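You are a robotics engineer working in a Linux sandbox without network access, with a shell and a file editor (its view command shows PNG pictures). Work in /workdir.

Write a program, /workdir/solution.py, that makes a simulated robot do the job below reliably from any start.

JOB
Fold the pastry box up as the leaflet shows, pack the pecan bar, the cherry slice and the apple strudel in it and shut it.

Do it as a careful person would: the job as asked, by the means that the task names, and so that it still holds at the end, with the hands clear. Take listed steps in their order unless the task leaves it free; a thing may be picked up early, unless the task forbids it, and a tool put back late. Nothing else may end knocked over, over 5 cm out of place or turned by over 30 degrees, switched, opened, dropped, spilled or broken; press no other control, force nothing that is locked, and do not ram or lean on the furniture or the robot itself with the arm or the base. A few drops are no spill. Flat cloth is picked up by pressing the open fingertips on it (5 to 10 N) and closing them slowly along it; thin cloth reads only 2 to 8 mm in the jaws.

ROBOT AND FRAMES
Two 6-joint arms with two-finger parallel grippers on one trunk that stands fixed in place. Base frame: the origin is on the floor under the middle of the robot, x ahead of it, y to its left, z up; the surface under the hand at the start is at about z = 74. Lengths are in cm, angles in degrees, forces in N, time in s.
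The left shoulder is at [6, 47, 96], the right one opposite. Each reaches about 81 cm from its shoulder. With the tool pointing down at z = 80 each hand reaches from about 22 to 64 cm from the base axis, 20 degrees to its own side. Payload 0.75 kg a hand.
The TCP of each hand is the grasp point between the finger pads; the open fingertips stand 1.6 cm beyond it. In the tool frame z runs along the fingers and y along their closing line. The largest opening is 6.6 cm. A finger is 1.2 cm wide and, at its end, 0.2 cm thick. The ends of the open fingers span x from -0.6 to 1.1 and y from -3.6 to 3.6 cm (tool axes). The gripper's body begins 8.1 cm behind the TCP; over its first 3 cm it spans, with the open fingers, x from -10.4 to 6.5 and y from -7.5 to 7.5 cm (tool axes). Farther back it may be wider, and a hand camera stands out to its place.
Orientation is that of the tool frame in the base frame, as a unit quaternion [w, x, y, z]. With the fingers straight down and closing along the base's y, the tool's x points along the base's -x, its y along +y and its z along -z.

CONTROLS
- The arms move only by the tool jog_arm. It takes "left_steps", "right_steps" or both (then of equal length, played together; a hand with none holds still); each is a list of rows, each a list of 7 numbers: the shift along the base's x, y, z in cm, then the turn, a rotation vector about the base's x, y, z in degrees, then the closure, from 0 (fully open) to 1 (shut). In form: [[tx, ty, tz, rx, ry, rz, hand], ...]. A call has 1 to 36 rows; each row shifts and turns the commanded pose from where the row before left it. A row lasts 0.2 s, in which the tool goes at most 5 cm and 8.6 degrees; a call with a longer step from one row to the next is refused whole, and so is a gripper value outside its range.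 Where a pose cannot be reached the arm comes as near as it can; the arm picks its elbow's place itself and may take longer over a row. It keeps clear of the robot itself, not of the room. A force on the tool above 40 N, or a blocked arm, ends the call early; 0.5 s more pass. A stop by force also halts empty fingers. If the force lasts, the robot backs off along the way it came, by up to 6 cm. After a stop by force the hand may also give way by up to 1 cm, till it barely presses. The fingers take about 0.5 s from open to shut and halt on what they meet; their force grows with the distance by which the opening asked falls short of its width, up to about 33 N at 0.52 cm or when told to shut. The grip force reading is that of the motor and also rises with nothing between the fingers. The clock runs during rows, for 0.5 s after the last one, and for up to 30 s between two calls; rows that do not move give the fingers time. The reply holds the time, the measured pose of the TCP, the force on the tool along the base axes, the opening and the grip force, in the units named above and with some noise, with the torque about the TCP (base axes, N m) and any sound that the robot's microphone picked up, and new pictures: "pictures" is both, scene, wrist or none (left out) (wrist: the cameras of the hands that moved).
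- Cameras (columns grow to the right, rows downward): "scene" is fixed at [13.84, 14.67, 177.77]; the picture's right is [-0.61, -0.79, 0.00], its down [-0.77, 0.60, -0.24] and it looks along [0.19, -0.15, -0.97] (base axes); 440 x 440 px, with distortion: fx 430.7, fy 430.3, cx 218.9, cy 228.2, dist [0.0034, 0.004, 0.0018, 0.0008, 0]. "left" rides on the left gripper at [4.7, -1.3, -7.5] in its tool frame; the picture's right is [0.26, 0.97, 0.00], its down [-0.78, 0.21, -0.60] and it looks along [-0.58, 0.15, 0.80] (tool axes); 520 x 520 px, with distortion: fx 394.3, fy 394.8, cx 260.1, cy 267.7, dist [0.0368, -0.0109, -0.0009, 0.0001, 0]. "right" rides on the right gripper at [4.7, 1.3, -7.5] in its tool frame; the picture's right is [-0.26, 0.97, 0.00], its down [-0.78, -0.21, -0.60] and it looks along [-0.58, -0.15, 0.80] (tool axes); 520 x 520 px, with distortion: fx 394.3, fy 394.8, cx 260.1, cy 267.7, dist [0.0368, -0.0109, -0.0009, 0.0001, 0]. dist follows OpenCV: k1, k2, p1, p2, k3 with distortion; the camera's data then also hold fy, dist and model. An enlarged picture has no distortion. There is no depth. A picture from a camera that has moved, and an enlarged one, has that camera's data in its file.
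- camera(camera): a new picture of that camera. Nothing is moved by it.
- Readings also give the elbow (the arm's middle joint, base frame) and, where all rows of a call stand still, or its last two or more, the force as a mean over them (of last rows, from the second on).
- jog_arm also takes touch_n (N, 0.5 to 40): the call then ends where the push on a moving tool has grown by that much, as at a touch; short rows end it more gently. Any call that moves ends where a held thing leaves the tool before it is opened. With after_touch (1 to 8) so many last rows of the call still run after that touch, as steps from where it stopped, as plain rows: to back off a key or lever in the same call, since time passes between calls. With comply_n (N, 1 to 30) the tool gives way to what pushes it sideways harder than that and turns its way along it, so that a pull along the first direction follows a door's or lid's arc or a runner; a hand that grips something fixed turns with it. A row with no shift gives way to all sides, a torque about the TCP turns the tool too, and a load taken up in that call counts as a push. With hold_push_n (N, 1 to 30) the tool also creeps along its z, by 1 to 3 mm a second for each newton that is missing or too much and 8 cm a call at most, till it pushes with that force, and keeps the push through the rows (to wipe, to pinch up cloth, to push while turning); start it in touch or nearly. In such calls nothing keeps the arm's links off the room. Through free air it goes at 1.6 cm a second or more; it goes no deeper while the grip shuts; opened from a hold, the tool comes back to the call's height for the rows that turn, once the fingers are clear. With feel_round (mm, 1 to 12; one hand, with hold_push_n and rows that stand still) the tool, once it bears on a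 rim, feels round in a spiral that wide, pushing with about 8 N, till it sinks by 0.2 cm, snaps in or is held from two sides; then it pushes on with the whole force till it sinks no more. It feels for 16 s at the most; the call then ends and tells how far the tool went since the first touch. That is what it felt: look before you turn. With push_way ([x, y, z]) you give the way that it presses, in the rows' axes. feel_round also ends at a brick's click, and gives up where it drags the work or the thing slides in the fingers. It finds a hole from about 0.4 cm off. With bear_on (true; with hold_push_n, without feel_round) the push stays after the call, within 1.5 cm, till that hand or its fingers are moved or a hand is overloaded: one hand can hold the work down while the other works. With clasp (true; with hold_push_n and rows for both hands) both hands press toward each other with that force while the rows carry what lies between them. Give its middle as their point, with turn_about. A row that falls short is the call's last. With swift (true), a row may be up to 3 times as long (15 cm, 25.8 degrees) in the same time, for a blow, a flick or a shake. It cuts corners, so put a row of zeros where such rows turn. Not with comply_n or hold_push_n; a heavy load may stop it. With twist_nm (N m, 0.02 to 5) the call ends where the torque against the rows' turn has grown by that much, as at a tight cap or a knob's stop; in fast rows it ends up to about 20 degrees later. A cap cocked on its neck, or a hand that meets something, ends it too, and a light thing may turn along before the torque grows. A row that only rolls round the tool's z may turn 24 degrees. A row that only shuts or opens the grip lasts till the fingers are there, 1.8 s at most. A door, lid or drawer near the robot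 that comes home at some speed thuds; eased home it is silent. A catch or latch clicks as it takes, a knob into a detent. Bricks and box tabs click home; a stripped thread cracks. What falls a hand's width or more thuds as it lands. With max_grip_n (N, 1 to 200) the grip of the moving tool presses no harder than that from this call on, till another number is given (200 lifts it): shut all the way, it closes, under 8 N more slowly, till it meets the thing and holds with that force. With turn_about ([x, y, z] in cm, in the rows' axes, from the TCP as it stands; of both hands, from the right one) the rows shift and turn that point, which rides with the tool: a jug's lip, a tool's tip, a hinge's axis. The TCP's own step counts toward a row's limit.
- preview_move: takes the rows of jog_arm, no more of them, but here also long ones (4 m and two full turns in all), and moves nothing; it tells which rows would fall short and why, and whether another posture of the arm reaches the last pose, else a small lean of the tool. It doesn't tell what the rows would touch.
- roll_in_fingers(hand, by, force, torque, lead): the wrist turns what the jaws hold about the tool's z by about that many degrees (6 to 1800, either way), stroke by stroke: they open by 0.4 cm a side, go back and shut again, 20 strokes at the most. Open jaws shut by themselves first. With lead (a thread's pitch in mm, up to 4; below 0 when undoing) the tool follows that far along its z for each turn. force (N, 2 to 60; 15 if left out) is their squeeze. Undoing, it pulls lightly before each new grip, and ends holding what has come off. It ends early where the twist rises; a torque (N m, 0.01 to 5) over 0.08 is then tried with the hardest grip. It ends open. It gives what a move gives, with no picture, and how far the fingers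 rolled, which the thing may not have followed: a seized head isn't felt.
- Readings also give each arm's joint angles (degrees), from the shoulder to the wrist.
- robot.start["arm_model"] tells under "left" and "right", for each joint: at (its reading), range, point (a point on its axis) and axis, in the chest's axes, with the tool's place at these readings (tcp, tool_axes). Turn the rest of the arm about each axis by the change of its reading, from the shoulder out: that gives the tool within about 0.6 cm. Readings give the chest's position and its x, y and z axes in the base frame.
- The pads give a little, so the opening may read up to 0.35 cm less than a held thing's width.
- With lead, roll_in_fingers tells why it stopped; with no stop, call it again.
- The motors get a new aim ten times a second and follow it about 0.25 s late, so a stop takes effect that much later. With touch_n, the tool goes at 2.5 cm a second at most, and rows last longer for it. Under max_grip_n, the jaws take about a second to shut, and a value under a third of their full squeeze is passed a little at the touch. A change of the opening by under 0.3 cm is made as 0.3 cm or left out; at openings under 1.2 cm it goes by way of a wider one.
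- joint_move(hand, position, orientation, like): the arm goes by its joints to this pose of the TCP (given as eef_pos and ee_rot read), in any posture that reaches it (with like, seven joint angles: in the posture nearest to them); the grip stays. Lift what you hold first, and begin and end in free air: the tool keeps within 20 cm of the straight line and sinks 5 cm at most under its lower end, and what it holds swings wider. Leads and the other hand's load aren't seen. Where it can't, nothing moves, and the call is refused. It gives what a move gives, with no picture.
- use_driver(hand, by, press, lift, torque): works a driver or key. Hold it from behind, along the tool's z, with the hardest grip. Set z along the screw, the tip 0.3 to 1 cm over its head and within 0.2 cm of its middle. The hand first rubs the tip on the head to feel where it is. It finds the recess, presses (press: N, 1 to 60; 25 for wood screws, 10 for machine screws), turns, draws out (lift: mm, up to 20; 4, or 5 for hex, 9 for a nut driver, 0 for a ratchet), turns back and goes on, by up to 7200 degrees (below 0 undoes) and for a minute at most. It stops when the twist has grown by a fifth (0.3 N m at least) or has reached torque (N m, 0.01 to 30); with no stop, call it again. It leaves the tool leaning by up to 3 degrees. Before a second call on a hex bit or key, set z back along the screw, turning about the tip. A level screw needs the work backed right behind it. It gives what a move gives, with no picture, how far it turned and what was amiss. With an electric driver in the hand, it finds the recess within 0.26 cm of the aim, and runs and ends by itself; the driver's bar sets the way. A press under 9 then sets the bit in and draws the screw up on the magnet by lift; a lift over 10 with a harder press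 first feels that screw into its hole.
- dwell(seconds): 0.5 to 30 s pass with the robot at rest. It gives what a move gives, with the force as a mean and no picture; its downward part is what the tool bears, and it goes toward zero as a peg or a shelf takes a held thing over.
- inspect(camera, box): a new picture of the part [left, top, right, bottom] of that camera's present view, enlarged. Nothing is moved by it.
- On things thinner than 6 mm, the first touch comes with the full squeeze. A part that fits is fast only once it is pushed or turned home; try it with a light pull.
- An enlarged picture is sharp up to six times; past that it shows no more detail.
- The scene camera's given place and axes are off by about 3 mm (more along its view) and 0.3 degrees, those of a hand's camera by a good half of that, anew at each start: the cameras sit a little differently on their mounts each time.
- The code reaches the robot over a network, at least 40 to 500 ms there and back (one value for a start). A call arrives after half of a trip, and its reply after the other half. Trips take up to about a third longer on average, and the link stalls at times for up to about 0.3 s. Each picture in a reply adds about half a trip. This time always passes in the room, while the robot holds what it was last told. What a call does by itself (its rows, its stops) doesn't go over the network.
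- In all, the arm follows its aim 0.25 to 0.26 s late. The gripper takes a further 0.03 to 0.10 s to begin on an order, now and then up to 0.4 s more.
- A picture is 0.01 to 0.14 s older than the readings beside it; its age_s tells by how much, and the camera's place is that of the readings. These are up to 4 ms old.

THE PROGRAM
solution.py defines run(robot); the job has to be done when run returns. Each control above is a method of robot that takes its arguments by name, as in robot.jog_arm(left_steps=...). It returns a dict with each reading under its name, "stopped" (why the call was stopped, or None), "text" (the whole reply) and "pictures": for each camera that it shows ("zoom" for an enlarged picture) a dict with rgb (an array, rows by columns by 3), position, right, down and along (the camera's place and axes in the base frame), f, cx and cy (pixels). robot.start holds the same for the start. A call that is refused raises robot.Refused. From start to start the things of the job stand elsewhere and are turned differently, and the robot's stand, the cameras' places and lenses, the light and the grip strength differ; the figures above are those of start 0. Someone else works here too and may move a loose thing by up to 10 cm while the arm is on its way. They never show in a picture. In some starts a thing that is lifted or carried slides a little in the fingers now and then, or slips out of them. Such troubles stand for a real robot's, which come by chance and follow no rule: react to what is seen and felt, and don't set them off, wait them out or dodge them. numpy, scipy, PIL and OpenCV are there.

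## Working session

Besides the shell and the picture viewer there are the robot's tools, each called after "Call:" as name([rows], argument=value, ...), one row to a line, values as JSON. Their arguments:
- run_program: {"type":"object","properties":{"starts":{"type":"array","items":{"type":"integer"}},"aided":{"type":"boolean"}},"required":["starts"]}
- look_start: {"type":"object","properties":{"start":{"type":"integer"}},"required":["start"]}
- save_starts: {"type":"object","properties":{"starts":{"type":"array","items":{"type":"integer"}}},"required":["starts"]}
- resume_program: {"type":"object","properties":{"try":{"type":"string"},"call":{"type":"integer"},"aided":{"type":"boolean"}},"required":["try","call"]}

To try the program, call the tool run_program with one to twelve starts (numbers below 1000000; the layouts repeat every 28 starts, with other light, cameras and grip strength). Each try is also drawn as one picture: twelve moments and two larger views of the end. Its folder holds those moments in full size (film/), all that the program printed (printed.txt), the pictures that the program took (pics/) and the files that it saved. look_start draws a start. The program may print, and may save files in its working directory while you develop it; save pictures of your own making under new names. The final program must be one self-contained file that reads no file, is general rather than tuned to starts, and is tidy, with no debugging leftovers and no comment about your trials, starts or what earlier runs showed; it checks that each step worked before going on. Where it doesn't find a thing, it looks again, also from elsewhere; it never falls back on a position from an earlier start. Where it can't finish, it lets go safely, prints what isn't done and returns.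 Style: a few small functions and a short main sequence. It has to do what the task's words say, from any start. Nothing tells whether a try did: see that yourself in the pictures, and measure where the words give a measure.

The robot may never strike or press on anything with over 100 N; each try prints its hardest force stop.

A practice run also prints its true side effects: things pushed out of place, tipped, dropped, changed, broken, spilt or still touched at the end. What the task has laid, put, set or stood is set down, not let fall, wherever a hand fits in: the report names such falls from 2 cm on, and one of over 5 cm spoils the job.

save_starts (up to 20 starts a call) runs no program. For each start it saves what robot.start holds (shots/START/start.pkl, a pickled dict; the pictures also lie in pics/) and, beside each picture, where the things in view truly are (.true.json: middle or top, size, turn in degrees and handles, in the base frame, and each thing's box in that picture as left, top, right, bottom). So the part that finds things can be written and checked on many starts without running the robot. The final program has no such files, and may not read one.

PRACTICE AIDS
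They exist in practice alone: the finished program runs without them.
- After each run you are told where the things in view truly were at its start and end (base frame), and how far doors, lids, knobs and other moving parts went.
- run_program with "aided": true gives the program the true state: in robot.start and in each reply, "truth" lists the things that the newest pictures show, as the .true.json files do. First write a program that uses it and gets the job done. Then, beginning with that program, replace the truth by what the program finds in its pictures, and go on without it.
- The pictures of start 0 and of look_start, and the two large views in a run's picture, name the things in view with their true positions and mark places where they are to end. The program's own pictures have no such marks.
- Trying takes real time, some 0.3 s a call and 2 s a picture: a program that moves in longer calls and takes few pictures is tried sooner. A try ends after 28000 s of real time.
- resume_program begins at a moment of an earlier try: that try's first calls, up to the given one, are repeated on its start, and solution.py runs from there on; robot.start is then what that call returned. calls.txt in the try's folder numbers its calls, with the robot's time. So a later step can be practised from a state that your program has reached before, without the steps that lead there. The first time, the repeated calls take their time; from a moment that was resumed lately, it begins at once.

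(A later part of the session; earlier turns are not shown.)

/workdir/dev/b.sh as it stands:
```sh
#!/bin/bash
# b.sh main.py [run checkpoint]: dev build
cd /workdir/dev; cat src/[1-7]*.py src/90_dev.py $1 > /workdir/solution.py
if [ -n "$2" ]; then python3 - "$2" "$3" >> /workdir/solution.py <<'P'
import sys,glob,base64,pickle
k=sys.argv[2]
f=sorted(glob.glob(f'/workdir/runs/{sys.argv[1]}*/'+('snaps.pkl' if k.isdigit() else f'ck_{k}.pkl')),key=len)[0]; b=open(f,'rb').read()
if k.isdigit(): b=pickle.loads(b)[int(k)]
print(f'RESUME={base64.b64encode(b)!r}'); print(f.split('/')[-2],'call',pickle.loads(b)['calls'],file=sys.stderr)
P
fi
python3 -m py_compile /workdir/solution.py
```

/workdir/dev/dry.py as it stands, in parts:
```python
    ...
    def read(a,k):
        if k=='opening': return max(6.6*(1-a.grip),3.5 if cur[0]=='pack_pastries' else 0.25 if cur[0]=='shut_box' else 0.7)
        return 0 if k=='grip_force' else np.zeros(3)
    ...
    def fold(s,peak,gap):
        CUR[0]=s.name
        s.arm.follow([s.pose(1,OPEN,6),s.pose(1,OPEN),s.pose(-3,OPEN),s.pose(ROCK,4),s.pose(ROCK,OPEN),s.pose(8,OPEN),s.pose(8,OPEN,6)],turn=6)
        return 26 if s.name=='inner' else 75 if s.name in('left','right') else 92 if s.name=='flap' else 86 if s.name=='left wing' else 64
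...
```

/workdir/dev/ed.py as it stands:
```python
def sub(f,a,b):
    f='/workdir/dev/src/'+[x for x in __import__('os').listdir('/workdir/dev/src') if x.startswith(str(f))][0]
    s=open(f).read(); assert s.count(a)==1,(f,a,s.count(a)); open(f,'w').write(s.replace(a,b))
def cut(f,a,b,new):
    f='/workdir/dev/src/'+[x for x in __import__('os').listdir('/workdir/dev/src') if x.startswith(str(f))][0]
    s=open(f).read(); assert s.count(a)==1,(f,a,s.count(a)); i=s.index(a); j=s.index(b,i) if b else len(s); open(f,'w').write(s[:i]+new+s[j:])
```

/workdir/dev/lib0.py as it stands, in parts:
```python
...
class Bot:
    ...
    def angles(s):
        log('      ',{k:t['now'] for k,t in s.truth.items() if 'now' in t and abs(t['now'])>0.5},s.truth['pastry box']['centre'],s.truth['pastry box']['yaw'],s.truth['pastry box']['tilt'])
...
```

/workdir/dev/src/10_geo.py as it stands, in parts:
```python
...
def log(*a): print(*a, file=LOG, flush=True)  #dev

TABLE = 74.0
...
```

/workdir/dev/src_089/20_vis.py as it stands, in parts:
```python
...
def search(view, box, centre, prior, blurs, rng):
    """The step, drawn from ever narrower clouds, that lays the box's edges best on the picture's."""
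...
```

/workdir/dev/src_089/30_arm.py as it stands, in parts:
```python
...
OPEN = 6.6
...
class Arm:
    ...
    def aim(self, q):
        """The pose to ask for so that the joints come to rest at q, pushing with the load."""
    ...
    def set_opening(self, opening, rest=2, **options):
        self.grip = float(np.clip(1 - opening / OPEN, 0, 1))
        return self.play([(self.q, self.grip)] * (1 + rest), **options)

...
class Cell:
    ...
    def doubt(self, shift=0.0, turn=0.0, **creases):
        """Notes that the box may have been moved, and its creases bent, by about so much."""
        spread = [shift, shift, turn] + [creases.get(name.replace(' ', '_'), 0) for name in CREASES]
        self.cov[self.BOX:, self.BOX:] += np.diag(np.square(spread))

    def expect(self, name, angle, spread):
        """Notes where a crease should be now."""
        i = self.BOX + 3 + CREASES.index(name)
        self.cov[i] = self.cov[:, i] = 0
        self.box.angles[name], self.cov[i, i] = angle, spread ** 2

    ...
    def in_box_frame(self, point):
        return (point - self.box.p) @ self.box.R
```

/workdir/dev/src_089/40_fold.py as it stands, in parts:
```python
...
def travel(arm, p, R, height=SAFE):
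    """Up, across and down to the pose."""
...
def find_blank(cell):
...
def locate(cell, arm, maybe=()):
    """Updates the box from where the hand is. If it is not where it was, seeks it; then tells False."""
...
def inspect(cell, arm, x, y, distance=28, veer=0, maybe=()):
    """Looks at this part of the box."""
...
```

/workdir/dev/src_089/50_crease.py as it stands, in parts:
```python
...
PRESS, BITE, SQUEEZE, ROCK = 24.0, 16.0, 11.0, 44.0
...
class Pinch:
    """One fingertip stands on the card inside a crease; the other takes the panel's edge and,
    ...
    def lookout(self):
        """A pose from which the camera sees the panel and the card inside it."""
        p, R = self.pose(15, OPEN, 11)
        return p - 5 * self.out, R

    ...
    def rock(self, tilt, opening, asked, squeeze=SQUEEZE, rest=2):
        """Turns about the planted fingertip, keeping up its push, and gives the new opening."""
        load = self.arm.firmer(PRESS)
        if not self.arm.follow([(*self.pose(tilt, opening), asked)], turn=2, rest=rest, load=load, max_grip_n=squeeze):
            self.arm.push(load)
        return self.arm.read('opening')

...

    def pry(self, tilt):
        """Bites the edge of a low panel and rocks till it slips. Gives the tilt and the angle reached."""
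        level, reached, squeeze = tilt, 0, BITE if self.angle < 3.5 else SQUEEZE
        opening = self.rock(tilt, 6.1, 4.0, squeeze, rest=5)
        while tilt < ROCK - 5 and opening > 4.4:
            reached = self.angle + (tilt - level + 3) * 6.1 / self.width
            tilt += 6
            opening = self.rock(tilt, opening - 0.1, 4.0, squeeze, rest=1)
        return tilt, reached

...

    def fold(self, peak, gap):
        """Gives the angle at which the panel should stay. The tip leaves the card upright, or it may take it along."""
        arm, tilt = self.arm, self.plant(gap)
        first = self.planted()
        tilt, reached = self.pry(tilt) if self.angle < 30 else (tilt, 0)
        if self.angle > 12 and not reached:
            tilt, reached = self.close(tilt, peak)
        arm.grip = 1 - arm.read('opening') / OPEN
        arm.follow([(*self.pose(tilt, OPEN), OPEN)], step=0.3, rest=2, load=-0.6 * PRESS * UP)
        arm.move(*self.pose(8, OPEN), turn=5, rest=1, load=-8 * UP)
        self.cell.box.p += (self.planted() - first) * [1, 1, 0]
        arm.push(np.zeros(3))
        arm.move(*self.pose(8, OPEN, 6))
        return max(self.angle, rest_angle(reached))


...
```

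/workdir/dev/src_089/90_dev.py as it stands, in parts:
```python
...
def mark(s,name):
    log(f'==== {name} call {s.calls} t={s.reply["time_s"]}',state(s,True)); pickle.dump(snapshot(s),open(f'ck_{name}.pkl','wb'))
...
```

```bash
cd /workdir/dev; cat > pry2.py <<'E'
import re,sys,glob
# every pry from flat: tilts tried, opening at bite, angle series
for d in sorted(glob.glob(f'/workdir/runs/{sys.argv[1]}*')):
    L=open(d+'/log.txt').read().split('\n'); out={}
    for i,l in enumerate(L):
        m=re.match(r'\s+expect (.*) (\d+)$',l)
        if not m: continue
        j=i-1; seg=[]
        while j>0 and 'look' not in L[j]: seg.append(L[j]); j-=1
        seg=seg[::-1]
        k=[n for n,s in enumerate(seg) if re.search(r'w[56]\.\d+/(1\d|[6-9])',s)]
        if not k: out.setdefault(m[1],[]).append('nobite'); continue
        b=seg[k[0]].split()
        key={'left':'left','right':'right','inner':'inner','flap':'flap','left wing':'LW','right wing':'RW'}[m[1]]
        an=[float(x) for s in seg for x in re.findall(r'\b'+key+r'=([\d.]+)',s)]
        if an and an[0]>30: continue
        z=b[1].split(',')[2]
        out.setdefault(m[1],[]).append(f"z{z} {b[4]}>{max(an) if an else 0:.0f}")
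    print(d.split('/')[-1])
    for k,v in out.items(): print('   ',k,' | '.join(v[:6]))
E
python3 pry2.py 092
```

```text
092_start1
    left z0.2 w5.82/14>24 | z0.2 w5.90/9>55 | z0.4 w5.52/9>66 | nobite
    right z0.2 w6.15/14>25 | z0.2 w5.96/10>43 | z0.2 w5.67/10>57 | z0.4 w5.69/12>60 | nobite | nobite
    inner z0.3 w6.09/14>19 | z0.3 w6.07/9>38
    flap z0.1 w5.96/14>37 | z0.1 w5.80/10>71 | nobite
    left wing z0.2 w5.92/14>10 | z0.3 w5.82/13>41 | z0.2 w5.61/12>70 | nobite
    right wing z0.1 w6.09/13>11 | z0.1 w6.19/14>11 | z0.1 w5.98/14>10 | z0.1 w6.17/14>10 | z0.1 w5.96/14>10 | z0.1 w6.15/14>11
092_start10
    left z0.4 w5.88/16>30 | z0.3 w5.78/10>67
    right z0.3 w5.58/11>30 | z0.3 w5.78/9>68
    inner z0.3 w5.98/16>23 | z0.3 w5.92/10>60
    flap z0.3 w6.09/15>39 | z0.3 w5.81/9>78
    left wing z0.3 w6.02/16>42 | z0.2 w5.68/9>78 | nobite
    right wing z0.3 w5.75/15>38 | z0.2 w5.68/10>80 | nobite
092_start12
    left z0.0 w5.80/15>32 | z0.0 w5.88/9>70
    right z0.0 w5.92/14>24 | z0.1 w5.96/10>66
    inner z0.1 w5.96/14>17 | z0.1 w6.00/10>63
    flap z0.1 w5.80/14>40 | z0.1 w5.84/10>83 | nobite
    left wing z0.1 w6.16/15>21 | z0.1 w5.96/16>48
    right wing z0.1 w6.16/16>31 | z0.1 w5.52/10>76 | nobite
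092_start19
    left z-0.0 w6.17/16>31 | z-0.0 w5.93/9>66
    right z-0.1 w5.91/16>32 | z0.1 w5.60/9>64
    inner z-0.0 w5.91/14>16 | z0.0 w6.33/16>32 | z0.0 w6.14/10>70
    flap z-0.1 w5.66/15>38 | z-0.1 w5.79/9>69 | nobite
    left wing z-0.0 w5.95/16>38 | z-0.1 w5.93/9>78 | nobite
    right wing z-0.1 w5.62/16>28 | z-0.1 w5.87/9>88 | nobite
092_start2
    left z0.2 w5.88/16>32 | z0.2 w6.01/10>71 | nobite
    right z0.1 w6.03/16>33 | z0.1 w5.84/10>68
    inner z0.2 w6.01/14>17 | z0.1 w6.17/15>44
    flap z0.1 w6.04/15>40 | z0.1 w5.81/10>75 | nobite
    left wing z0.1 w5.95/16>40 | z0.1 w6.02/10>83 | nobite
    right wing z0.0 w5.75/15>38 | z0.0 w5.81/10>87 | nobite
092_start3
    left nobite | z0.2 w5.88/15>25 | z0.1 w5.84/10>70
    right z0.1 w6.00/15>32 | z0.1 w5.62/10>64
    inner z0.1 w5.72/13>36
    flap z0.1 w5.88/14>38 | z0.1 w5.76/10>78 | nobite
    left wing z0.1 w6.08/14>52 | z0.3 w5.72/10>77
    right wing z0.1 w5.68/14>48 | z0.1 w5.64/10>84 | nobite
092_start4
    left z0.2 w6.18/14>33 | z0.2 w5.94/10>65 | nobite
    right z0.1 w6.03/15>33 | z0.1 w5.76/10>62 | nobite
    inner z0.2 w5.88/14>12 | z0.2 w5.91/15>19 | z0.2 w5.85/9>49
    flap z-0.0 w6.03/15>29 | z-0.0 w5.97/9>68 | nobite
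    left wing z0.1 w6.00/15>11 | z0.1 w5.97/14>10 | z0.1 w5.67/14>0 | z0.1 w6.03/15>10 | z0.1 w5.82/14>10 | z0.1 w6.21/15>10
    right wing z0.0 w6.18/15>11 | z0.0 w5.79/14>10 | z0.0 w5.85/15>10 | z0.0 w5.85/15>9 | z0.0 w5.52/14>9 | z0.0 w5.70/14>9
092_start7
    left z-0.1 w6.08/15>33 | z-0.1 w5.76/10>68 | nobite
    right z-0.1 w5.61/14>30 | z-0.1 w5.94/10>44 | z0.1 w5.56/10>66 | nobite
    inner z-0.2 w5.43/14>37
    flap z-0.0 w6.25/15>31 | z-0.0 w6.04/10>61 | nobite
    left wing z-0.3 w6.03/15>53 | z0.1 w5.53/11>74 | nobite
    right wing z0.0 w5.94/15>10 | z-0.0 w5.58/10>36 | z-0.0 w5.79/10>71
```

```bash
cd /workdir/runs; for s in 2 3 10; do n=$(grep -n 'expect right wing' 092_start$s/log.txt | head -1 | cut -d: -f1); sed -n "$((n-19)),$((n-5))p" 092_start$s/log.txt | cut -c1-120; echo; done; n=$(grep -n 'expect left wing 21' 092_start4/log.txt | head -1 | cut -d: -f1); sed -n "$((n-19)),$((n-5))p" 092_start4/log.txt | cut -c1-120
```

```text
629l 9.1,22.8,0.6 e0.3,-0.1,0.3 F0,1,3 w6.59/0   
630l 9.0,22.9,0.2 e0.2,-0.1,-0.1 F7,-3,26 w6.58/0   
631l 9.0,22.9,0.2 e0.2,-0.1,-0.1 F-3,2,22 w6.53/0   
632l 9.0,22.9,0.1 e0.2,-0.1,-0.1 F-3,1,23 w6.51/0   
633l 9.0,22.9,0.1 e0.2,-0.1,-0.1 F-1,2,21 w6.51/0   
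634l 9.0,22.9,0.1 e0.2,-0.1,-0.1 F-1,-0,23 w6.53/0   
635l 9.0,22.9,0.0 e0.2,-0.1,-0.1 F-3,1,23 w6.54/0   
636l 9.0,22.9,0.0 e0.2,-0.1,-0.1 F-5,3,22 w6.53/0   
637l 8.9,22.9,0.0 e0.1,-0.1,-0.1 F13,-4,21 w6.47/0   
638l 8.6,22.9,0.0 e0.0,-0.0,-0.1 F13,-4,18 w5.75/15   
639l 8.4,22.9,0.3 e0.1,-0.1,-0.1 F14,-4,23 w5.69/14  RW=9.8 
640l 8.3,22.9,0.7 e0.1,-0.1,-0.1 F15,-6,22 w5.63/15  RW=19.1 
641l 8.2,22.9,0.9 e0.0,-0.1,-0.1 F9,-2,24 w5.53/14  RW=29.1 
642l 8.1,22.9,1.2 e0.1,-0.1,-0.1 F13,-4,23 w5.38/14  RW=37.8 
643l 7.5,23.0,1.1 e-0.3,0.0,-0.3 F7,-1,20 w3.89/0  RW=18.2 @40.9,2.4,1 

616l 8.9,22.9,0.3 e0.1,-0.1,-0.1 F-5,3,24 w6.52/0   
617l 8.8,22.9,0.2 e0.0,-0.1,-0.1 F-4,2,23 w6.50/0   
618l 8.8,22.9,0.2 e0.0,-0.1,-0.1 F-3,2,23 w6.48/0   
619l 8.8,22.9,0.2 e0.0,-0.1,-0.1 F-2,2,21 w6.48/0   
620l 8.8,22.9,0.1 e0.0,-0.1,-0.1 F-1,1,21 w6.48/0   
621l 8.8,22.9,0.1 e0.0,-0.1,-0.1 F-3,1,22 w6.48/0   
622l 8.8,22.9,0.1 e0.0,-0.1,-0.0 F-7,3,23 w6.56/0   
623l 8.8,22.9,0.1 e-0.0,-0.1,-0.0 F6,-1,21 w6.60/1   
624l 8.5,23.0,0.1 e-0.1,-0.0,-0.1 F13,-3,17 w5.68/14   
625l 8.2,23.0,0.3 e-0.0,0.0,-0.1 F14,-4,21 w5.64/14  RW=8.8 
626l 8.2,23.0,0.6 e-0.0,0.0,-0.1 F13,-3,25 w5.60/14  RW=18.1 
627l 8.1,23.0,0.9 e-0.1,0.0,-0.1 F11,-2,26 w5.48/14  RW=27.6 
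628l 7.9,23.0,1.2 e-0.1,0.0,-0.1 F8,-3,25 w5.34/14  RW=37.4 
629l 7.7,23.1,1.3 e-0.1,0.0,-0.2 F10,-4,16 w4.48/9  RW=39.3 
630l 7.5,23.0,1.5 e0.2,0.0,-0.0 F12,-4,22 w4.38/6  RW=47.5 

683l 9.1,22.8,0.5 e0.3,-0.2,0.2 F-5,2,3 w6.60/0   
684l 9.2,22.8,0.5 e0.4,-0.2,0.1 F3,-2,28 w6.60/0   
685l 9.1,22.8,0.4 e0.3,-0.2,0.1 F-3,1,25 w6.53/0   
686l 9.1,22.8,0.4 e0.3,-0.2,0.2 F-4,2,24 w6.53/0   
687l 9.1,22.8,0.4 e0.3,-0.2,0.2 F-3,1,22 w6.53/0   
688l 9.1,22.8,0.3 e0.3,-0.2,0.2 F-3,1,23 w6.53/0   
689l 9.1,22.8,0.3 e0.3,-0.2,0.2 F-2,1,23 w6.53/0   
690l 9.1,22.8,0.3 e0.3,-0.2,0.2 F-7,3,24 w6.60/0   
691l 9.1,22.8,0.3 e0.2,-0.2,0.1 F11,-3,22 w6.49/0   
692l 8.7,22.8,0.3 e0.2,-0.2,0.2 F14,-5,19 w5.75/15   
693l 8.6,22.8,0.6 e0.3,-0.1,0.2 F16,-6,21 w5.71/15  RW=10.8 
694l 8.5,22.9,0.9 e0.2,-0.1,0.2 F15,-5,23 w5.64/16  RW=19.9 
695l 8.4,22.8,1.2 e0.2,-0.1,0.2 F13,-5,22 w5.54/15  RW=29.3 
696l 8.3,22.8,1.4 e0.2,-0.2,0.1 F11,-3,26 w5.41/14  RW=38.4 
697l 7.8,22.9,1.4 e-0.0,-0.0,-0.1 F10,-4,16 w4.01/0  RW=22.5 

731l -8.9,23.0,1.0 e-0.1,-0.0,-0.1 F-5,4,4 w6.60/0   
732l -8.8,23.0,0.3 e-0.0,-0.0,-0.0 F-6,4,7 w6.57/0   
733l -8.6,22.9,0.2 e0.1,-0.1,-0.1 F-3,1,24 w6.57/0   
734l -8.7,22.9,0.2 e0.1,-0.1,-0.1 F5,-5,18 w6.60/0   
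735l -8.7,22.8,0.2 e0.1,-0.1,-0.1 F5,-5,14 w6.60/0   
736l -8.7,22.9,0.1 e0.1,-0.1,-0.1 F6,-5,9 w6.60/0   
737l -8.7,22.9,0.1 e0.1,-0.1,-0.1 F7,-7,9 w6.60/0   
738l -8.7,23.0,0.1 e0.1,-0.0,0.0 F7,-6,11 w6.54/0   
739l -8.7,23.1,0.1 e0.1,0.1,-0.1 F-6,2,9 w6.57/0   
740l -8.6,23.1,0.1 e-0.0,0.1,-0.1 F-12,5,29 w6.12/14   
741l -8.5,23.1,0.4 e-0.0,0.1,-0.1 F-11,5,28 w6.09/14  LW=10.7 
742l -8.4,23.2,0.7 e-0.0,0.1,-0.1 F-11,4,26 w6.00/13  LW=21.1 
743l -8.3,23.2,1.0 e0.0,0.2,-0.1 F-10,1,24 w5.88/14  LW=31.6 
744l -8.5,23.2,1.2 e-0.3,0.2,-0.1 F-12,2,25 w4.95/10  LW=38.9 
745l -8.5,23.3,1.2 e-0.8,0.2,-0.2 F-15,4,24 w3.66/0  LW=15.7 @42.4,3.5,0 
```

```bash
cd /workdir/dev; cat > m1.py <<'E'
def main(cell):
    global BITE, PRESS
    cell.verbose=1
    find_blank(cell)
    inspect(cell, cell.left, 0, 10, 30, -30)
    inspect(cell, cell.left, 0, 22, 30, 20)
    cell.mark('seen')
    arm=cell.left
    for name,along in (('right wing',23),('left wing',23),('flap',0)):
      for BITE,PRESS in ((16,24),(19,24),(19,28),(22,28),(25,30),(29,30)):
        if cell.box.angles[name]>6: break
        try:
            pinch = Pinch(cell, arm, name, along, 3.7)
            travel(arm, *pinch.lookout(), height=TABLE + 11)
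            if arm.grip: arm.set_opening(OPEN, 1)
            locate(cell, arm)
            pinch.aim()
            log('==== try',name,BITE,PRESS)
            angle = pinch.fold(150, 0.35)
            log('   expect', name, round(angle))
            cell.doubt(0.8, 2.5)
            cell.expect(name, angle, 8 + angle / 6)
            inspect(cell, arm, *cell.in_box_frame(pinch.anchor - 3 * pinch.out)[:2], 30, maybe=[{name: pinch.angle}])
        except Trouble as e:
            log('==== trouble',e); break
E
./b.sh m1.py
```

```text
(no output)
```

Call:
run_program(starts=[4,1], aided=true)

```text
start 4: the program ran to its end; ended at 443 s after 297 calls; force stops 0; side effects: none; picture: runs/093_start4/film.png
truly, at the start (base frame, cm): pastry box middle [31.2, 8.5, 74.1], turned -6.0 degrees; pecan bar middle [42.4, -25.1, 75.6], turned 4.0 degrees; pastry box inside top [31.2, 8.7, 74.3], turned -6.0 degrees; cherry slice middle [49.8, -24.6, 75.5], turned 4.0 degrees; apple strudel middle [57.2, -24.0, 75.8], turned 2.0 degrees; baking tray middle [49.8, -24.6, 74.5], turned 4.0 degrees; pastry box right side middle [41.8, 7.4, 74.1], turned to 0.0 degrees (shut 90.0, open 0.0); pastry box front wall middle [30.1, -2.6, 74.1], turned to -0.0 degrees (shut 90.0, open 0.0); pastry box back wall middle [32.4, 19.6, 74.1], turned to -0.0 degrees (shut 90.0, open 0.0); pastry box right front ear middle [40.7, -4.0, 74.1], turned to -0.0 degrees (shut 90.0, open 0.0); pastry box right back ear middle [43.0, 18.5, 74.1], turned to 0.0 degrees (shut 90.0, open 0.0); pastry box wall top middle [29.8, -5.2, 74.1], turned to -0.0 degrees (shut 90.0, open 0.0); pastry box left side middle [20.6, 9.6, 74.1], turned to 0.0 degrees (shut 90.0,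 open 0.0); pastry box inner wall middle [29.6, -7.7, 74.1], turned to -0.0 degrees (shut 90.0, open 0.0); pastry box left back ear middle [21.8, 20.6, 74.1], turned to 0.0 degrees (shut 90.0, open 0.0); pastry box left front ear middle [19.5, -1.8, 74.1], turned to -0.0 degrees (shut 90.0, open 0.0)
truly, at the end (base frame, cm): pastry box middle [29.5, 8.1, 74.2], turned -4.0 degrees; pecan bar middle [42.4, -25.1, 75.6], turned 4.0 degrees; pastry box inside top [29.5, 8.3, 74.3], turned -4.0 degrees; cherry slice middle [49.8, -24.6, 75.5], turned 4.0 degrees; apple strudel middle [57.2, -24.0, 75.8], turned 2.0 degrees; pastry box lid flap middle [31.8, 40.0, 74.5], turned to 10.3 degrees (shut 90.0, open 0.0); pastry box lid middle [31.1, 29.9, 74.1], turned to 0.0 degrees (shut 90.0, open 0.0); pastry box left lid wing middle [21.4, 30.9, 74.2], turned to 0.1 degrees (shut 90.0, open 0.0); pastry box right lid wing middle [40.7, 29.5, 74.5], turned to 12.9 degrees (shut 90.0, open 0.0); baking tray middle [49.8, -24.6, 74.5], turned 4.0 degrees; pastry box back wall middle [30.3, 19.3, 74.2], turned to -0.0 degrees (shut 90.0, open 0.0); pastry box left back ear middle [19.7, 20.0, 74.2], turned to 0.0 degrees (shut 90.0, open 0.0); pastry box right back ear middle [40.9, 18.5, 74.2], turned to 0.0 degrees (shut 90.0, open 0.0); pastry box left side middle [18.9, 8.9, 74.2], turned to 0.0 degrees (shut 90.0, open 0.0); pastry box right side middle [40.2, 7.4, 74.2], turned to 0.0 degrees (shut 90.0, open 0.0); pastry box right front ear middle [39.3, -4.0, 74.2], turned to 0.0 degrees (shut 90.0, open 0.0)
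truly, parts that move: pastry box right side turns from 90 (shut) to 0 (open) degrees: 0 at the start, 0 to 0 on the way, 0 at the end; pastry box front wall turns from 90 (shut) to 0 (open) degrees: -0 at the start, -0 to -0 on the way, 0 at the end; pastry box back wall turns from 90 (shut) to 0 (open) degrees: -0 at the start, -0.1 to -0 on the way, -0 at the end; pastry box right front ear turns from 90 (shut) to 0 (open) degrees: -0 at the start, -0 to -0 on the way, 0 at the end; pastry box right back ear turns from 90 (shut) to 0 (open) degrees: 0 at the start, 0 to 0 on the way, 0 at the end; pastry box wall top turns from 90 (shut) to 0 (open) degrees: -0 at the start, -0 to -0 on the way, -0 at the end; pastry box left side turns from 90 (shut) to 0 (open) degrees: 0 at the start, 0 to 0 on the way, 0 at the end; pastry box inner wall turns from 90 (shut) to 0 (open) degrees: -0 at the start, -0 to -0 on the way, -0 at the end

start 1: the program ran to its end; ended at 278 s after 162 calls; force stops 0; side effects: none; picture: runs/093_start1/film.png
truly, at the start (base frame, cm): pastry box middle [47.7, 18.9, 74.1], turned 6.0 degrees; pecan bar middle [64.5, -15.1, 75.6], turned -179.0 degrees; pastry box inside top [47.7, 19.1, 74.3], turned 6.0 degrees; cherry slice middle [57.1, -15.3, 75.5], turned -179.0 degrees; apple strudel middle [49.7, -15.6, 75.8], turned 179.0 degrees; pastry box left side middle [37.1, 17.8, 74.1], turned to 0.0 degrees (shut 90.0, open 0.0); pastry box left front ear middle [38.3, 6.4, 74.1], turned to -0.0 degrees (shut 90.0, open 0.0); pastry box front wall middle [48.9, 7.8, 74.1], turned to -0.0 degrees (shut 90.0, open 0.0); pastry box left back ear middle [36.0, 28.8, 74.1], turned to 0.0 degrees (shut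 90.0, open 0.0); pastry box wall top middle [49.1, 5.2, 74.1], turned to -0.0 degrees (shut 90.0, open 0.0); pastry box inner wall middle [49.4, 2.7, 74.1], turned to -0.0 degrees (shut 90.0, open 0.0); pastry box back wall middle [46.5, 30.0, 74.1], turned to -0.0 degrees (shut 90.0, open 0.0); pastry box right side middle [58.3, 20.0, 74.1], turned to 0.0 degrees (shut 90.0, open 0.0); pastry box right front ear middle [59.5, 8.7, 74.1], turned to -0.0 degrees (shut 90.0, open 0.0); pastry box left lid wing middle [35.7, 39.9, 74.1], turned to 0.0 degrees (shut 90.0, open 0.0); pastry box right back ear middle [57.1, 31.1, 74.1], turned to 0.0 degrees (shut 90.0, open 0.0)
truly, at the end (base frame, cm): pastry box middle [47.1, 16.5, 74.2], turned 8.0 degrees; pecan bar middle [64.5, -15.1, 75.6], turned -179.0 degrees; cherry slice middle [57.1, -15.3, 75.5], turned -179.0 degrees; apple strudel middle [49.7, -15.6, 75.8], turned 179.0 degrees; pastry box lid flap middle [42.9, 48.2, 74.5], turned to 11.5 degrees (shut 90.0, open 0.0); pastry box lid middle [44.2, 38.1, 74.1], turned to 0.0 degrees (shut 90.0, open 0.0); pastry box left lid wing middle [34.6, 37.2, 74.3], turned to 6.5 degrees (shut 90.0, open 0.0); pastry box right lid wing middle [53.7, 39.7, 74.5], turned to 10.5 degrees (shut 90.0, open 0.0); pastry box back wall middle [45.6, 27.6, 74.2], turned to -0.0 degrees (shut 90.0, open 0.0); pastry box left back ear middle [35.1, 26.1, 74.2], turned to 0.0 degrees (shut 90.0, open 0.0); pastry box right back ear middle [56.2, 28.9, 74.2], turned to 0.0 degrees (shut 90.0, open 0.0); pastry box left side middle [36.5, 15.1, 74.2], turned to 0.0 degrees (shut 90.0, open 0.0); pastry box left front ear middle [38.1, 3.8, 74.2], turned to 0.0 degrees (shut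 90.0, open 0.0); pastry box right side middle [57.7, 17.9, 74.2], turned to 0.0 degrees (shut 90.0, open 0.0); pastry box inner wall middle [49.3, 0.3, 74.2], turned to 0.0 degrees (shut 90.0, open 0.0); pastry box wall top middle [48.9, 2.9, 74.2], turned to 0.0 degrees (shut 90.0, open 0.0)
truly, parts that move: pastry box left side turns from 90 (shut) to 0 (open) degrees: 0 at the start, 0 to 0 on the way, 0 at the end; pastry box left front ear turns from 90 (shut) to 0 (open) degrees: -0 at the start, -0 to -0 on the way, 0 at the end; pastry box front wall turns from 90 (shut) to 0 (open) degrees: -0 at the start, -0 to -0 on the way, -0 at the end; pastry box left back ear turns from 90 (shut) to 0 (open) degrees: 0 at the start, 0 to 0 on the way, 0 at the end; pastry box wall top turns from 90 (shut) to 0 (open) degrees: -0 at the start, -0 to -0 on the way, 0 at the end; pastry box inner wall turns from 90 (shut) to 0 (open) degrees: -0 at the start, -0 to -0 on the way, 0 at the end; pastry box back wall turns from 90 (shut) to 0 (open) degrees: -0 at the start, -0.1 to -0 on the way, -0 at the end; pastry box right side turns from 90 (shut) to 0 (open) degrees: 0 at the start, 0 to 0 on the way, 0 at the end
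```

```bash
cd /workdir/runs; for s in 4 1; do echo "# $s"; grep -E '==== |/[1-9][0-9] |w[34]\.' 093_start$s/log.txt | awk '/====/{printf "\n%s: ", $0; next}{printf "[%s %s %s %s] ", $4,$5,$6,$7}' | cut -c1-300; echo; done
```

```text
# 4

==== seen call 7 t=13.5  @31.2,8.5,-6: 
==== try right wing 16 24: [F12,-3,14 w6.03/14  ] [F14,-1,21 w5.97/14 RW=10.4 ] [F0,-0,28 w3.96/0  ] 
==== try right wing 19 24: [F9,-1,16 w5.94/17  ] [F12,-3,19 w5.88/16 RW=10.3 ] [F1,-1,30 w3.99/0  ] 
==== try right wing 19 28: [F12,-2,20 w5.94/17  ] [F15,-3,22 w5.88/16 RW=11.0 ] [F15,-4,28 w5.82/14 RW=19.4 ] [F5,-1,32 w3.87/0 RW=4.0 ] 
==== try right wing 22 28: [F10,-0,19 w4.77/20 RW=5.8 ] [F14,-2,23 w4.53/12 RW=13.5 @29.9,8.5,-4] [F17,-3,23 w4.50/11 RW=21.0 ] [F16,-4,22 w4.44/10 RW=28.6 ] [F15,-4,19 w4.35/8 RW=36.0 ] 
==== try left wing 16 24: [F0,0,3 w3.90/0  ] 
==== try left wing 19 24: [F1,-0,1 w3.99/0  ] [F1,-1,4 w4.59/0 left hand] 
==== try left wing 19 28: [F-1,1,2 w3.99/0  ] 
==== try left wing 22 28: [F-2,2,2 w3.99/0  ] [F0,-0,4 w4.59/0 left hand] 
==== try left wing 25 30: [F-0,1,2 w3.99/0  ] 
==== try left wing 29 30: [F1,-1,3 w3.96/0  ] 
==== try flap 16 24: [F1,7,26 w5.82/15  ] [F-3,6,14 w5.55/13 flap=8.1 ] [F-5,9,27 w5.46/13 flap=17.6 ] [F-5,9,26 w5.37/13 flap=26.9 ] [F-3,3,18 w3.84/0 flap=10.3 ] 
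==== end call 297 t 442.4 flap=10.3 RW=12.9 @29.5,8.1,-4: 

# 1

==== seen call 7 t=14.0  @47.7,18.9,6: 
==== try right wing 16 24: [F12,-1,18 w6.07/14  ] [F16,-1,19 w6.03/13 RW=9.7 ] [F2,1,33 w4.01/1  ] 
==== try right wing 19 24: [F14,-1,18 w5.59/19 @47.2,18.8,7 ] [F7,0,20 w5.35/19 RW=9.3 ] [F17,-1,22 w5.29/18 RW=17.7 ] [F13,-1,26 w5.21/16 RW=27.0 ] [F9,-1,24 w3.78/0 RW=10.5 @46.7,18.8,7] 
==== try left wing 16 24: [F-9,1,27 w5.82/15  ] [F-14,3,30 w5.78/13 LW=10.2 ] [F-3,1,18 w3.97/0  ] 
==== try left wing 19 24: [F-0,-0,17 w4.03/1  ] 
==== try left wing 19 28: [F-12,3,32 w5.88/18  ] [F-14,3,32 w5.84/18 LW=10.4 ] [F-14,3,32 w5.75/16 LW=20.0 ] [F-2,0,19 w3.97/0 LW=6.5 ] 
==== try flap 16 24: [F-3,5,22 w6.09/15  ] [F-1,3,10 w4.33/0 @46.8,17.8,7 ] 
==== try flap 19 24: [F-3,7,24 w5.98/20  ] [F-2,7,13 w5.94/18 flap=9.6 ] [F-6,8,27 w5.71/18 flap=19.2 ] [F-7,9,28 w5.61/15 flap=29.0 ] [F-2,6,21 w3.78/0 flap=11.5 ] 
==== end call 162 t 277.6 flap=11.5 LW=6.5 RW=10.5 @47.1,16.5,8: 
```

```bash
cd /workdir/dev; python3 - <<'E'
from ed import *
sub(50,"""        level, reached, squeeze = tilt, 0, BITE if self.angle < 3.5 else SQUEEZE
        opening = self.rock(tilt, 6.1, 4.0, squeeze, rest=5)
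""","""        level, reached, squeeze = tilt, 0, bite if self.angle < 3.5 else SQUEEZE
        opening = self.rock(tilt, 6.1, 4.0, min(squeeze, 16), rest=5)
""")
sub(50,"def pry(self, tilt):","def pry(self, tilt, bite):")
sub(50,"def fold(self, peak, gap):","def fold(self, peak, gap, bite):")
sub(50,"self.pry(tilt) if","self.pry(tilt, bite) if")
E
sed -i 's/for BITE,PRESS in ((16,24),(19,24),(19,28),(22,28),(25,30),(29,30)):/for BITE,PRESS in ((20,24),(23,24),(23,27),(27,27)):/; s/pinch.fold(150, 0.35)/pinch.fold(150, 0.35, BITE)/; s/if cell.box.angles\[name\]>6: break/if cell.box.angles[name]>5 or name=="left wing" and cell.box.p[0]<35: break/' m1.py; ./b.sh m1.py
```

```text
(no output)
```

Call:
run_program(starts=[4,1], aided=true)

```text
start 4: the program ran to its end; ended at 135 s after 82 calls; force stops 1, the hardest at 40 N; side effects: none; picture: runs/094_start4/film.png
truly, at the start (base frame, cm): pastry box middle [31.2, 8.5, 74.1], turned -6.0 degrees; pecan bar middle [42.4, -25.1, 75.6], turned 4.0 degrees; pastry box inside top [31.2, 8.7, 74.3], turned -6.0 degrees; cherry slice middle [49.8, -24.6, 75.5], turned 4.0 degrees; apple strudel middle [57.2, -24.0, 75.8], turned 2.0 degrees; baking tray middle [49.8, -24.6, 74.5], turned 4.0 degrees; pastry box right side middle [41.8, 7.4, 74.1], turned to 0.0 degrees (shut 90.0, open 0.0); pastry box front wall middle [30.1, -2.6, 74.1], turned to -0.0 degrees (shut 90.0, open 0.0); pastry box back wall middle [32.4, 19.6, 74.1], turned to -0.0 degrees (shut 90.0, open 0.0); pastry box right front ear middle [40.7, -4.0, 74.1], turned to -0.0 degrees (shut 90.0, open 0.0); pastry box right back ear middle [43.0, 18.5, 74.1], turned to 0.0 degrees (shut 90.0, open 0.0); pastry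 box wall top middle [29.8, -5.2, 74.1], turned to -0.0 degrees (shut 90.0, open 0.0); pastry box left side middle [20.6, 9.6, 74.1], turned to 0.0 degrees (shut 90.0, open 0.0); pastry box inner wall middle [29.6, -7.7, 74.1], turned to -0.0 degrees (shut 90.0, open 0.0); pastry box left back ear middle [21.8, 20.6, 74.1], turned to 0.0 degrees (shut 90.0, open 0.0); pastry box left front ear middle [19.5, -1.8, 74.1], turned to -0.0 degrees (shut 90.0, open 0.0)
truly, at the end (base frame, cm): pastry box middle [30.6, 7.3, 74.2], turned -4.0 degrees; pecan bar middle [42.4, -25.1, 75.6], turned 4.0 degrees; pastry box inside top [30.6, 7.4, 74.3], turned -4.0 degrees; cherry slice middle [49.8, -24.6, 75.5], turned 4.0 degrees; apple strudel middle [57.2, -24.0, 75.8], turned 2.0 degrees; pastry box lid flap middle [32.8, 39.0, 75.0], turned to 27.5 degrees (shut 90.0, open 0.0); pastry box lid middle [32.1, 29.0, 74.1], turned to -0.0 degrees (shut 90.0, open 0.0); pastry box left lid wing middle [22.5, 30.0, 74.2], turned to 0.1 degrees (shut 90.0, open 0.0); pastry box right lid wing middle [41.8, 28.7, 74.4], turned to 7.2 degrees (shut 90.0, open 0.0); baking tray middle [49.8, -24.6, 74.5], turned 4.0 degrees; pastry box back wall middle [31.4, 18.4, 74.1], turned to -0.0 degrees (shut 90.0, open 0.0); pastry box left back ear middle [20.8, 19.1, 74.2], turned to 0.0 degrees (shut 90.0, open 0.0); pastry box right back ear middle [42.0, 17.6, 74.2], turned to 0.0 degrees (shut 90.0, open 0.0); pastry box left side middle [20.0, 8.0, 74.2], turned to 0.0 degrees (shut 90.0, open 0.0); pastry box right side middle [41.3, 6.5, 74.2], turned to 0.0 degrees (shut 90.0, open 0.0); pastry box right front ear middle [40.5, -4.9, 74.2], turned to 0.0 degrees (shut 90.0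, open 0.0)
truly, parts that move: pastry box right side turns from 90 (shut) to 0 (open) degrees: 0 at the start, 0 to 0 on the way, 0 at the end; pastry box front wall turns from 90 (shut) to 0 (open) degrees: -0 at the start, -0 to -0 on the way, 0 at the end; pastry box back wall turns from 90 (shut) to 0 (open) degrees: -0 at the start, -0.1 to -0 on the way, -0 at the end; pastry box right front ear turns from 90 (shut) to 0 (open) degrees: -0 at the start, -0 to -0 on the way, 0 at the end; pastry box right back ear turns from 90 (shut) to 0 (open) degrees: 0 at the start, 0 to 0 on the way, 0 at the end; pastry box wall top turns from 90 (shut) to 0 (open) degrees: -0 at the start, -0 to -0 on the way, -0 at the end; pastry box left side turns from 90 (shut) to 0 (open) degrees: 0 at the start, 0 to 0 on the way, 0 at the end; pastry box inner wall turns from 90 (shut) to 0 (open) degrees: -0 at the start, -0 to -0 on the way, -0 at the end

start 1: the program ran to its end; ended at 384 s after 223 calls; force stops 3, the hardest at 56 N; side effects: none; picture: runs/094_start1/film.png
truly, at the start (base frame, cm): pastry box middle [47.7, 18.9, 74.1], turned 6.0 degrees; pecan bar middle [64.5, -15.1, 75.6], turned -179.0 degrees; pastry box inside top [47.7, 19.1, 74.3], turned 6.0 degrees; cherry slice middle [57.1, -15.3, 75.5], turned -179.0 degrees; apple strudel middle [49.7, -15.6, 75.8], turned 179.0 degrees; pastry box left side middle [37.1, 17.8, 74.1], turned to 0.0 degrees (shut 90.0, open 0.0); pastry box left front ear middle [38.3, 6.4, 74.1], turned to -0.0 degrees (shut 90.0, open 0.0); pastry box front wall middle [48.9, 7.8, 74.1], turned to -0.0 degrees (shut 90.0, open 0.0); pastry box left back ear middle [36.0, 28.8,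 74.1], turned to 0.0 degrees (shut 90.0, open 0.0); pastry box wall top middle [49.1, 5.2, 74.1], turned to -0.0 degrees (shut 90.0, open 0.0); pastry box inner wall middle [49.4, 2.7, 74.1], turned to -0.0 degrees (shut 90.0, open 0.0); pastry box back wall middle [46.5, 30.0, 74.1], turned to -0.0 degrees (shut 90.0, open 0.0); pastry box right side middle [58.3, 20.0, 74.1], turned to 0.0 degrees (shut 90.0, open 0.0); pastry box right front ear middle [59.5, 8.7, 74.1], turned to -0.0 degrees (shut 90.0, open 0.0); pastry box left lid wing middle [35.7, 39.9, 74.1], turned to 0.0 degrees (shut 90.0, open 0.0); pastry box right back ear middle [57.1, 31.1, 74.1], turned to 0.0 degrees (shut 90.0, open 0.0)
truly, at the end (base frame, cm): pastry box middle [48.8, 15.6, 74.2], turned 6.0 degrees; pecan bar middle [64.5, -15.1, 75.6], turned -179.0 degrees; pastry box inside top [48.7, 15.8, 74.3], turned 6.0 degrees; cherry slice middle [57.1, -15.3, 75.5], turned -179.0 degrees; apple strudel middle [49.7, -15.6, 75.8], turned 179.0 degrees; pastry box lid flap middle [45.4, 47.4, 74.6], turned to 14.7 degrees (shut 90.0, open 0.0); pastry box left lid wing middle [37.0, 36.6, 74.9], turned to 25.8 degrees (shut 90.0, open 0.0); pastry box lid middle [46.5, 37.3, 74.1], turned to 0.0 degrees (shut 90.0, open 0.0); pastry box right lid wing middle [55.9, 38.6, 74.9], turned to 23.8 degrees (shut 90.0, open 0.0); pastry box back wall middle [47.6, 26.8, 74.2], turned to -0.0 degrees (shut 90.0, open 0.0); pastry box left back ear middle [37.0, 25.6, 74.2], turned to 0.0 degrees (shut 90.0, open 0.0); pastry box right back ear middle [58.2, 27.8, 74.2], turned to 0.0 degrees (shut 90.0, open 0.0); pastry box left side middle [38.2, 14.5, 74.2], turned to 0.0 degrees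 (shut 90.0, open 0.0); pastry box left front ear middle [39.4, 3.2, 74.2], turned to 0.0 degrees (shut 90.0, open 0.0); pastry box right side middle [59.4, 16.8, 74.2], turned to 0.0 degrees (shut 90.0, open 0.0); pastry box inner wall middle [50.5, -0.6, 74.2], turned to 0.0 degrees (shut 90.0, open 0.0)
truly, parts that move: pastry box left side turns from 90 (shut) to 0 (open) degrees: 0 at the start, 0 to 0 on the way, 0 at the end; pastry box left front ear turns from 90 (shut) to 0 (open) degrees: -0 at the start, -0 to -0 on the way, 0 at the end; pastry box front wall turns from 90 (shut) to 0 (open) degrees: -0 at the start, -0 to -0 on the way, -0 at the end; pastry box left back ear turns from 90 (shut) to 0 (open) degrees: 0 at the start, 0 to 0 on the way, 0 at the end; pastry box wall top turns from 90 (shut) to 0 (open) degrees: -0 at the start, -0 to -0 on the way, -0 at the end; pastry box inner wall turns from 90 (shut) to 0 (open) degrees: -0 at the start, -0 to -0 on the way, 0 at the end; pastry box back wall turns from 90 (shut) to 0 (open) degrees: -0 at the start, -0.1 to -0 on the way, -0 at the end; pastry box right side turns from 90 (shut) to 0 (open) degrees: 0 at the start, 0 to 0 on the way, 0 at the end
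```

```bash
cd /workdir/runs; for s in 4 1; do echo "# $s"; grep -E '==== |/[1-9][0-9] |w[34]\.' 094_start$s/log.txt | awk '/====/{printf "\n%s: ", $0; next}{printf "[%s %s %s %s] ", $4,$5,$6,$7}' | cut -c1-300; echo; done
```

```text
# 4

==== seen call 7 t=13.5  @31.2,8.5,-6: 
==== try right wing 20 24: [F12,-2,15 w6.00/14  ] [F13,-2,19 w5.25/19 RW=8.9 ] [F14,-2,22 w5.19/17 RW=18.2 ] [F-3,-0,1 w4.50/0 RW=7.2 @30.7,8.5,-4] [F3,1,27 w3.78/0  ] 
==== try flap 20 24: [F-3,9,22 w5.97/14  ] [F-5,8,16 w5.85/17 flap=10.2 ] [F-6,10,28 w5.79/15 flap=19.8 ] [F-1,3,16 w3.90/0 flap=6.4 ] 
==== try flap 23 24: [F-6,9,26 w5.79/10 flap=26.2 ] [F-6,9,25 w5.64/10 flap=36.6 ] [F-2,8,24 w4.89/9 flap=54.6 ] [F-2,10,20 w4.38/6 flap=58.5 @30.6,8.0,-4] 
==== end call 82 t 134.3 flap=27.5 RW=7.2 @30.6,7.3,-4: 

# 1

==== seen call 7 t=14.0  @47.7,18.9,6: 
==== try right wing 20 24: [F15,-2,17 w6.19/14  ] [F15,-2,23 w6.15/18 RW=9.8 ] [F14,-2,25 w6.07/16 RW=19.5 ] [F0,0,28 w3.97/0 RW=4.9 ] 
==== try right wing 23 24: [F12,-1,16 w6.05/10  ] [F15,-1,21 w5.98/11 RW=15.0 ] [F16,-1,22 w5.88/11 RW=25.4 ] [F11,-1,26 w5.73/11 RW=35.2 ] [F10,-1,26 w5.54/10 RW=45.2 ] [F13,-0,13 w4.22/4 RW=50.4 @46.8,18.6,7] 
==== try left wing 20 24: [F-10,1,30 w5.86/14  ] [F-2,1,23 w4.01/0 @46.3,18.6,8 ] 
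==== try left wing 23 24: [F-9,2,31 w5.84/14  ] [F-15,4,32 w5.78/24 LW=10.5 ] [F-7,2,21 w3.91/0 LW=3.9 ] 
==== try left wing 23 27: [F-1,-2,17 w4.94/12  ] [F-5,-1,21 w4.14/0  ] 
==== try left wing 27 27: [F-10,1,27 w5.75/10 LW=4.3 ] [F-15,1,35 w5.69/11 LW=14.1 ] [F-13,2,28 w5.61/11 LW=24.0 ] [F-12,2,29 w5.46/11 LW=33.6 ] [F-11,1,28 w5.31/12 LW=42.8 ] [F-13,0,28 w4.54/10 LW=47.8 ] [F-18,2,32 w4.30/11 LW=54.9 ] 
==== try flap 20 24: [F-1,7,25 w5.96/14  ] [F-3,6,10 w4.64/0  ] [F-8,6,32 w3.84/0  ] 
==== try flap 23 24: [F4,6,27 w5.98/14  ] [F-3,6,16 w4.41/9 flap=8.2 @48.7,17.2,6] [F-6,11,26 w4.37/8 flap=15.8 ] 
==== try flap 23 27: [F0,8,26 w5.92/14  ] [F0,9,18 w4.60/14 flap=8.5 ] [F-4,11,27 w4.56/14 flap=16.3 ] [F-5,12,29 w4.49/13 flap=23.9 ] [F-3,12,28 w4.43/10 flap=31.4 ] [F-3,11,27 w4.35/9 flap=39.0 ] 
==== end call 223 t 383.0 flap=14.7 LW=25.8 RW=23.8 @48.8,15.6,6: 
```

```bash
cd /workdir/runs; grep -B3 -A2 -iE 'force' 094_start1/log.txt | cut -c1-170 | head -40; grep -A22 'try left wing 20' 094_start1/log.txt | cut -c1-110 | tail -14
```

```text
114l -8.8,23.0,0.2 e0.0,-0.0,0.1 F5,-2,21 w6.57/0   
115l -8.8,23.0,0.2 e0.0,-0.0,0.0 F-5,-0,16 w6.59/0   
116l -8.6,23.0,0.1 e-0.0,-0.0,0.0 F-14,2,36 w5.78/9   
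117l -8.5,22.9,0.2 e-0.2,-0.1,-0.2 F5,-2,1 w6.19/0  LW=5.4 stopped in row 3 (left hand): the force on the tool passed its limit at 40 N (the readings stopped in row 3 (le
118l -8.5,23.0,0.2 e0.0,0.0,-0.0 F-1,-2,17 w4.94/12   
119l -8.4,23.0,0.6 e-0.6,-0.0,-0.1 F1,-2,9 w5.78/0  LW=4.0 @47.6,18.5,6 stopped in row 5 (left hand): the force on the tool passed its limit at 51 N (the readings stopped
120l -8.2,23.0,0.4 e0.2,0.0,-0.1 F-5,-1,21 w4.14/0   
121l -8.9,23.0,0.6 e-0.2,-0.0,-0.2 F1,0,7 w6.51/0   stopped in row 2 (left hand): the force on the tool passed its limit at 56 N (the readings stopped in row 2 (left hand
122l -8.9,22.9,0.8 e-0.1,-0.1,0.0 F-10,1,20 w6.43/0   
123l -8.7,23.0,0.8 e-0.1,-0.1,0.0 F-8,1,14 w6.40/0   
71l -8.8,23.0,0.2 e-0.0,0.0,0.0 F-6,1,7 w6.57/0   
72l -8.6,23.1,0.2 e-0.1,0.0,-0.0 F-10,1,30 w5.86/14   
73l -7.9,23.1,0.4 e0.5,0.1,-0.1 F-2,1,23 w4.01/0   @46.3,18.6,8 
74l -8.9,23.0,0.6 e-0.1,0.0,0.0 F3,-1,9 w6.51/0   
75l -8.8,23.0,0.8 e-0.1,0.0,0.0 F-9,3,16 w6.47/0   
76l -8.7,23.0,0.8 e-0.1,0.0,0.0 F-10,2,13 w6.45/0   
77l -8.7,23.1,6.6 e-0.0,0.1,-0.1 F-0,0,-6 w6.57/0   
   expect left wing 0
78l -8.6,23.1,12.3 e0.1,0.1,-0.1 F-1,1,-6 w6.57/0   
79l -6.6,24.3,21.2 e-0.0,0.1,-0.3 F-9,2,-2 w6.57/0   
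 80   look8 q=0.77 213 [213, 213, 213, 213] step [ 0.   0.1  0.1  0.1 -0.  -0. ] err [ 0.3  0.4 -0.1] LW=0±6(0
81l -3.6,23.1,12.0 e0.1,0.1,-0.2 F2,-0,3 w6.57/0   
 82   look9 q=0.78 63 [63, 62, 62, 63] step [-0.  0. -0. -0.  0. -0.] err [ 0.3  0.4 -0.1] LW=0±2(0) RW=25±6(2
==== try left wing 23 24
```

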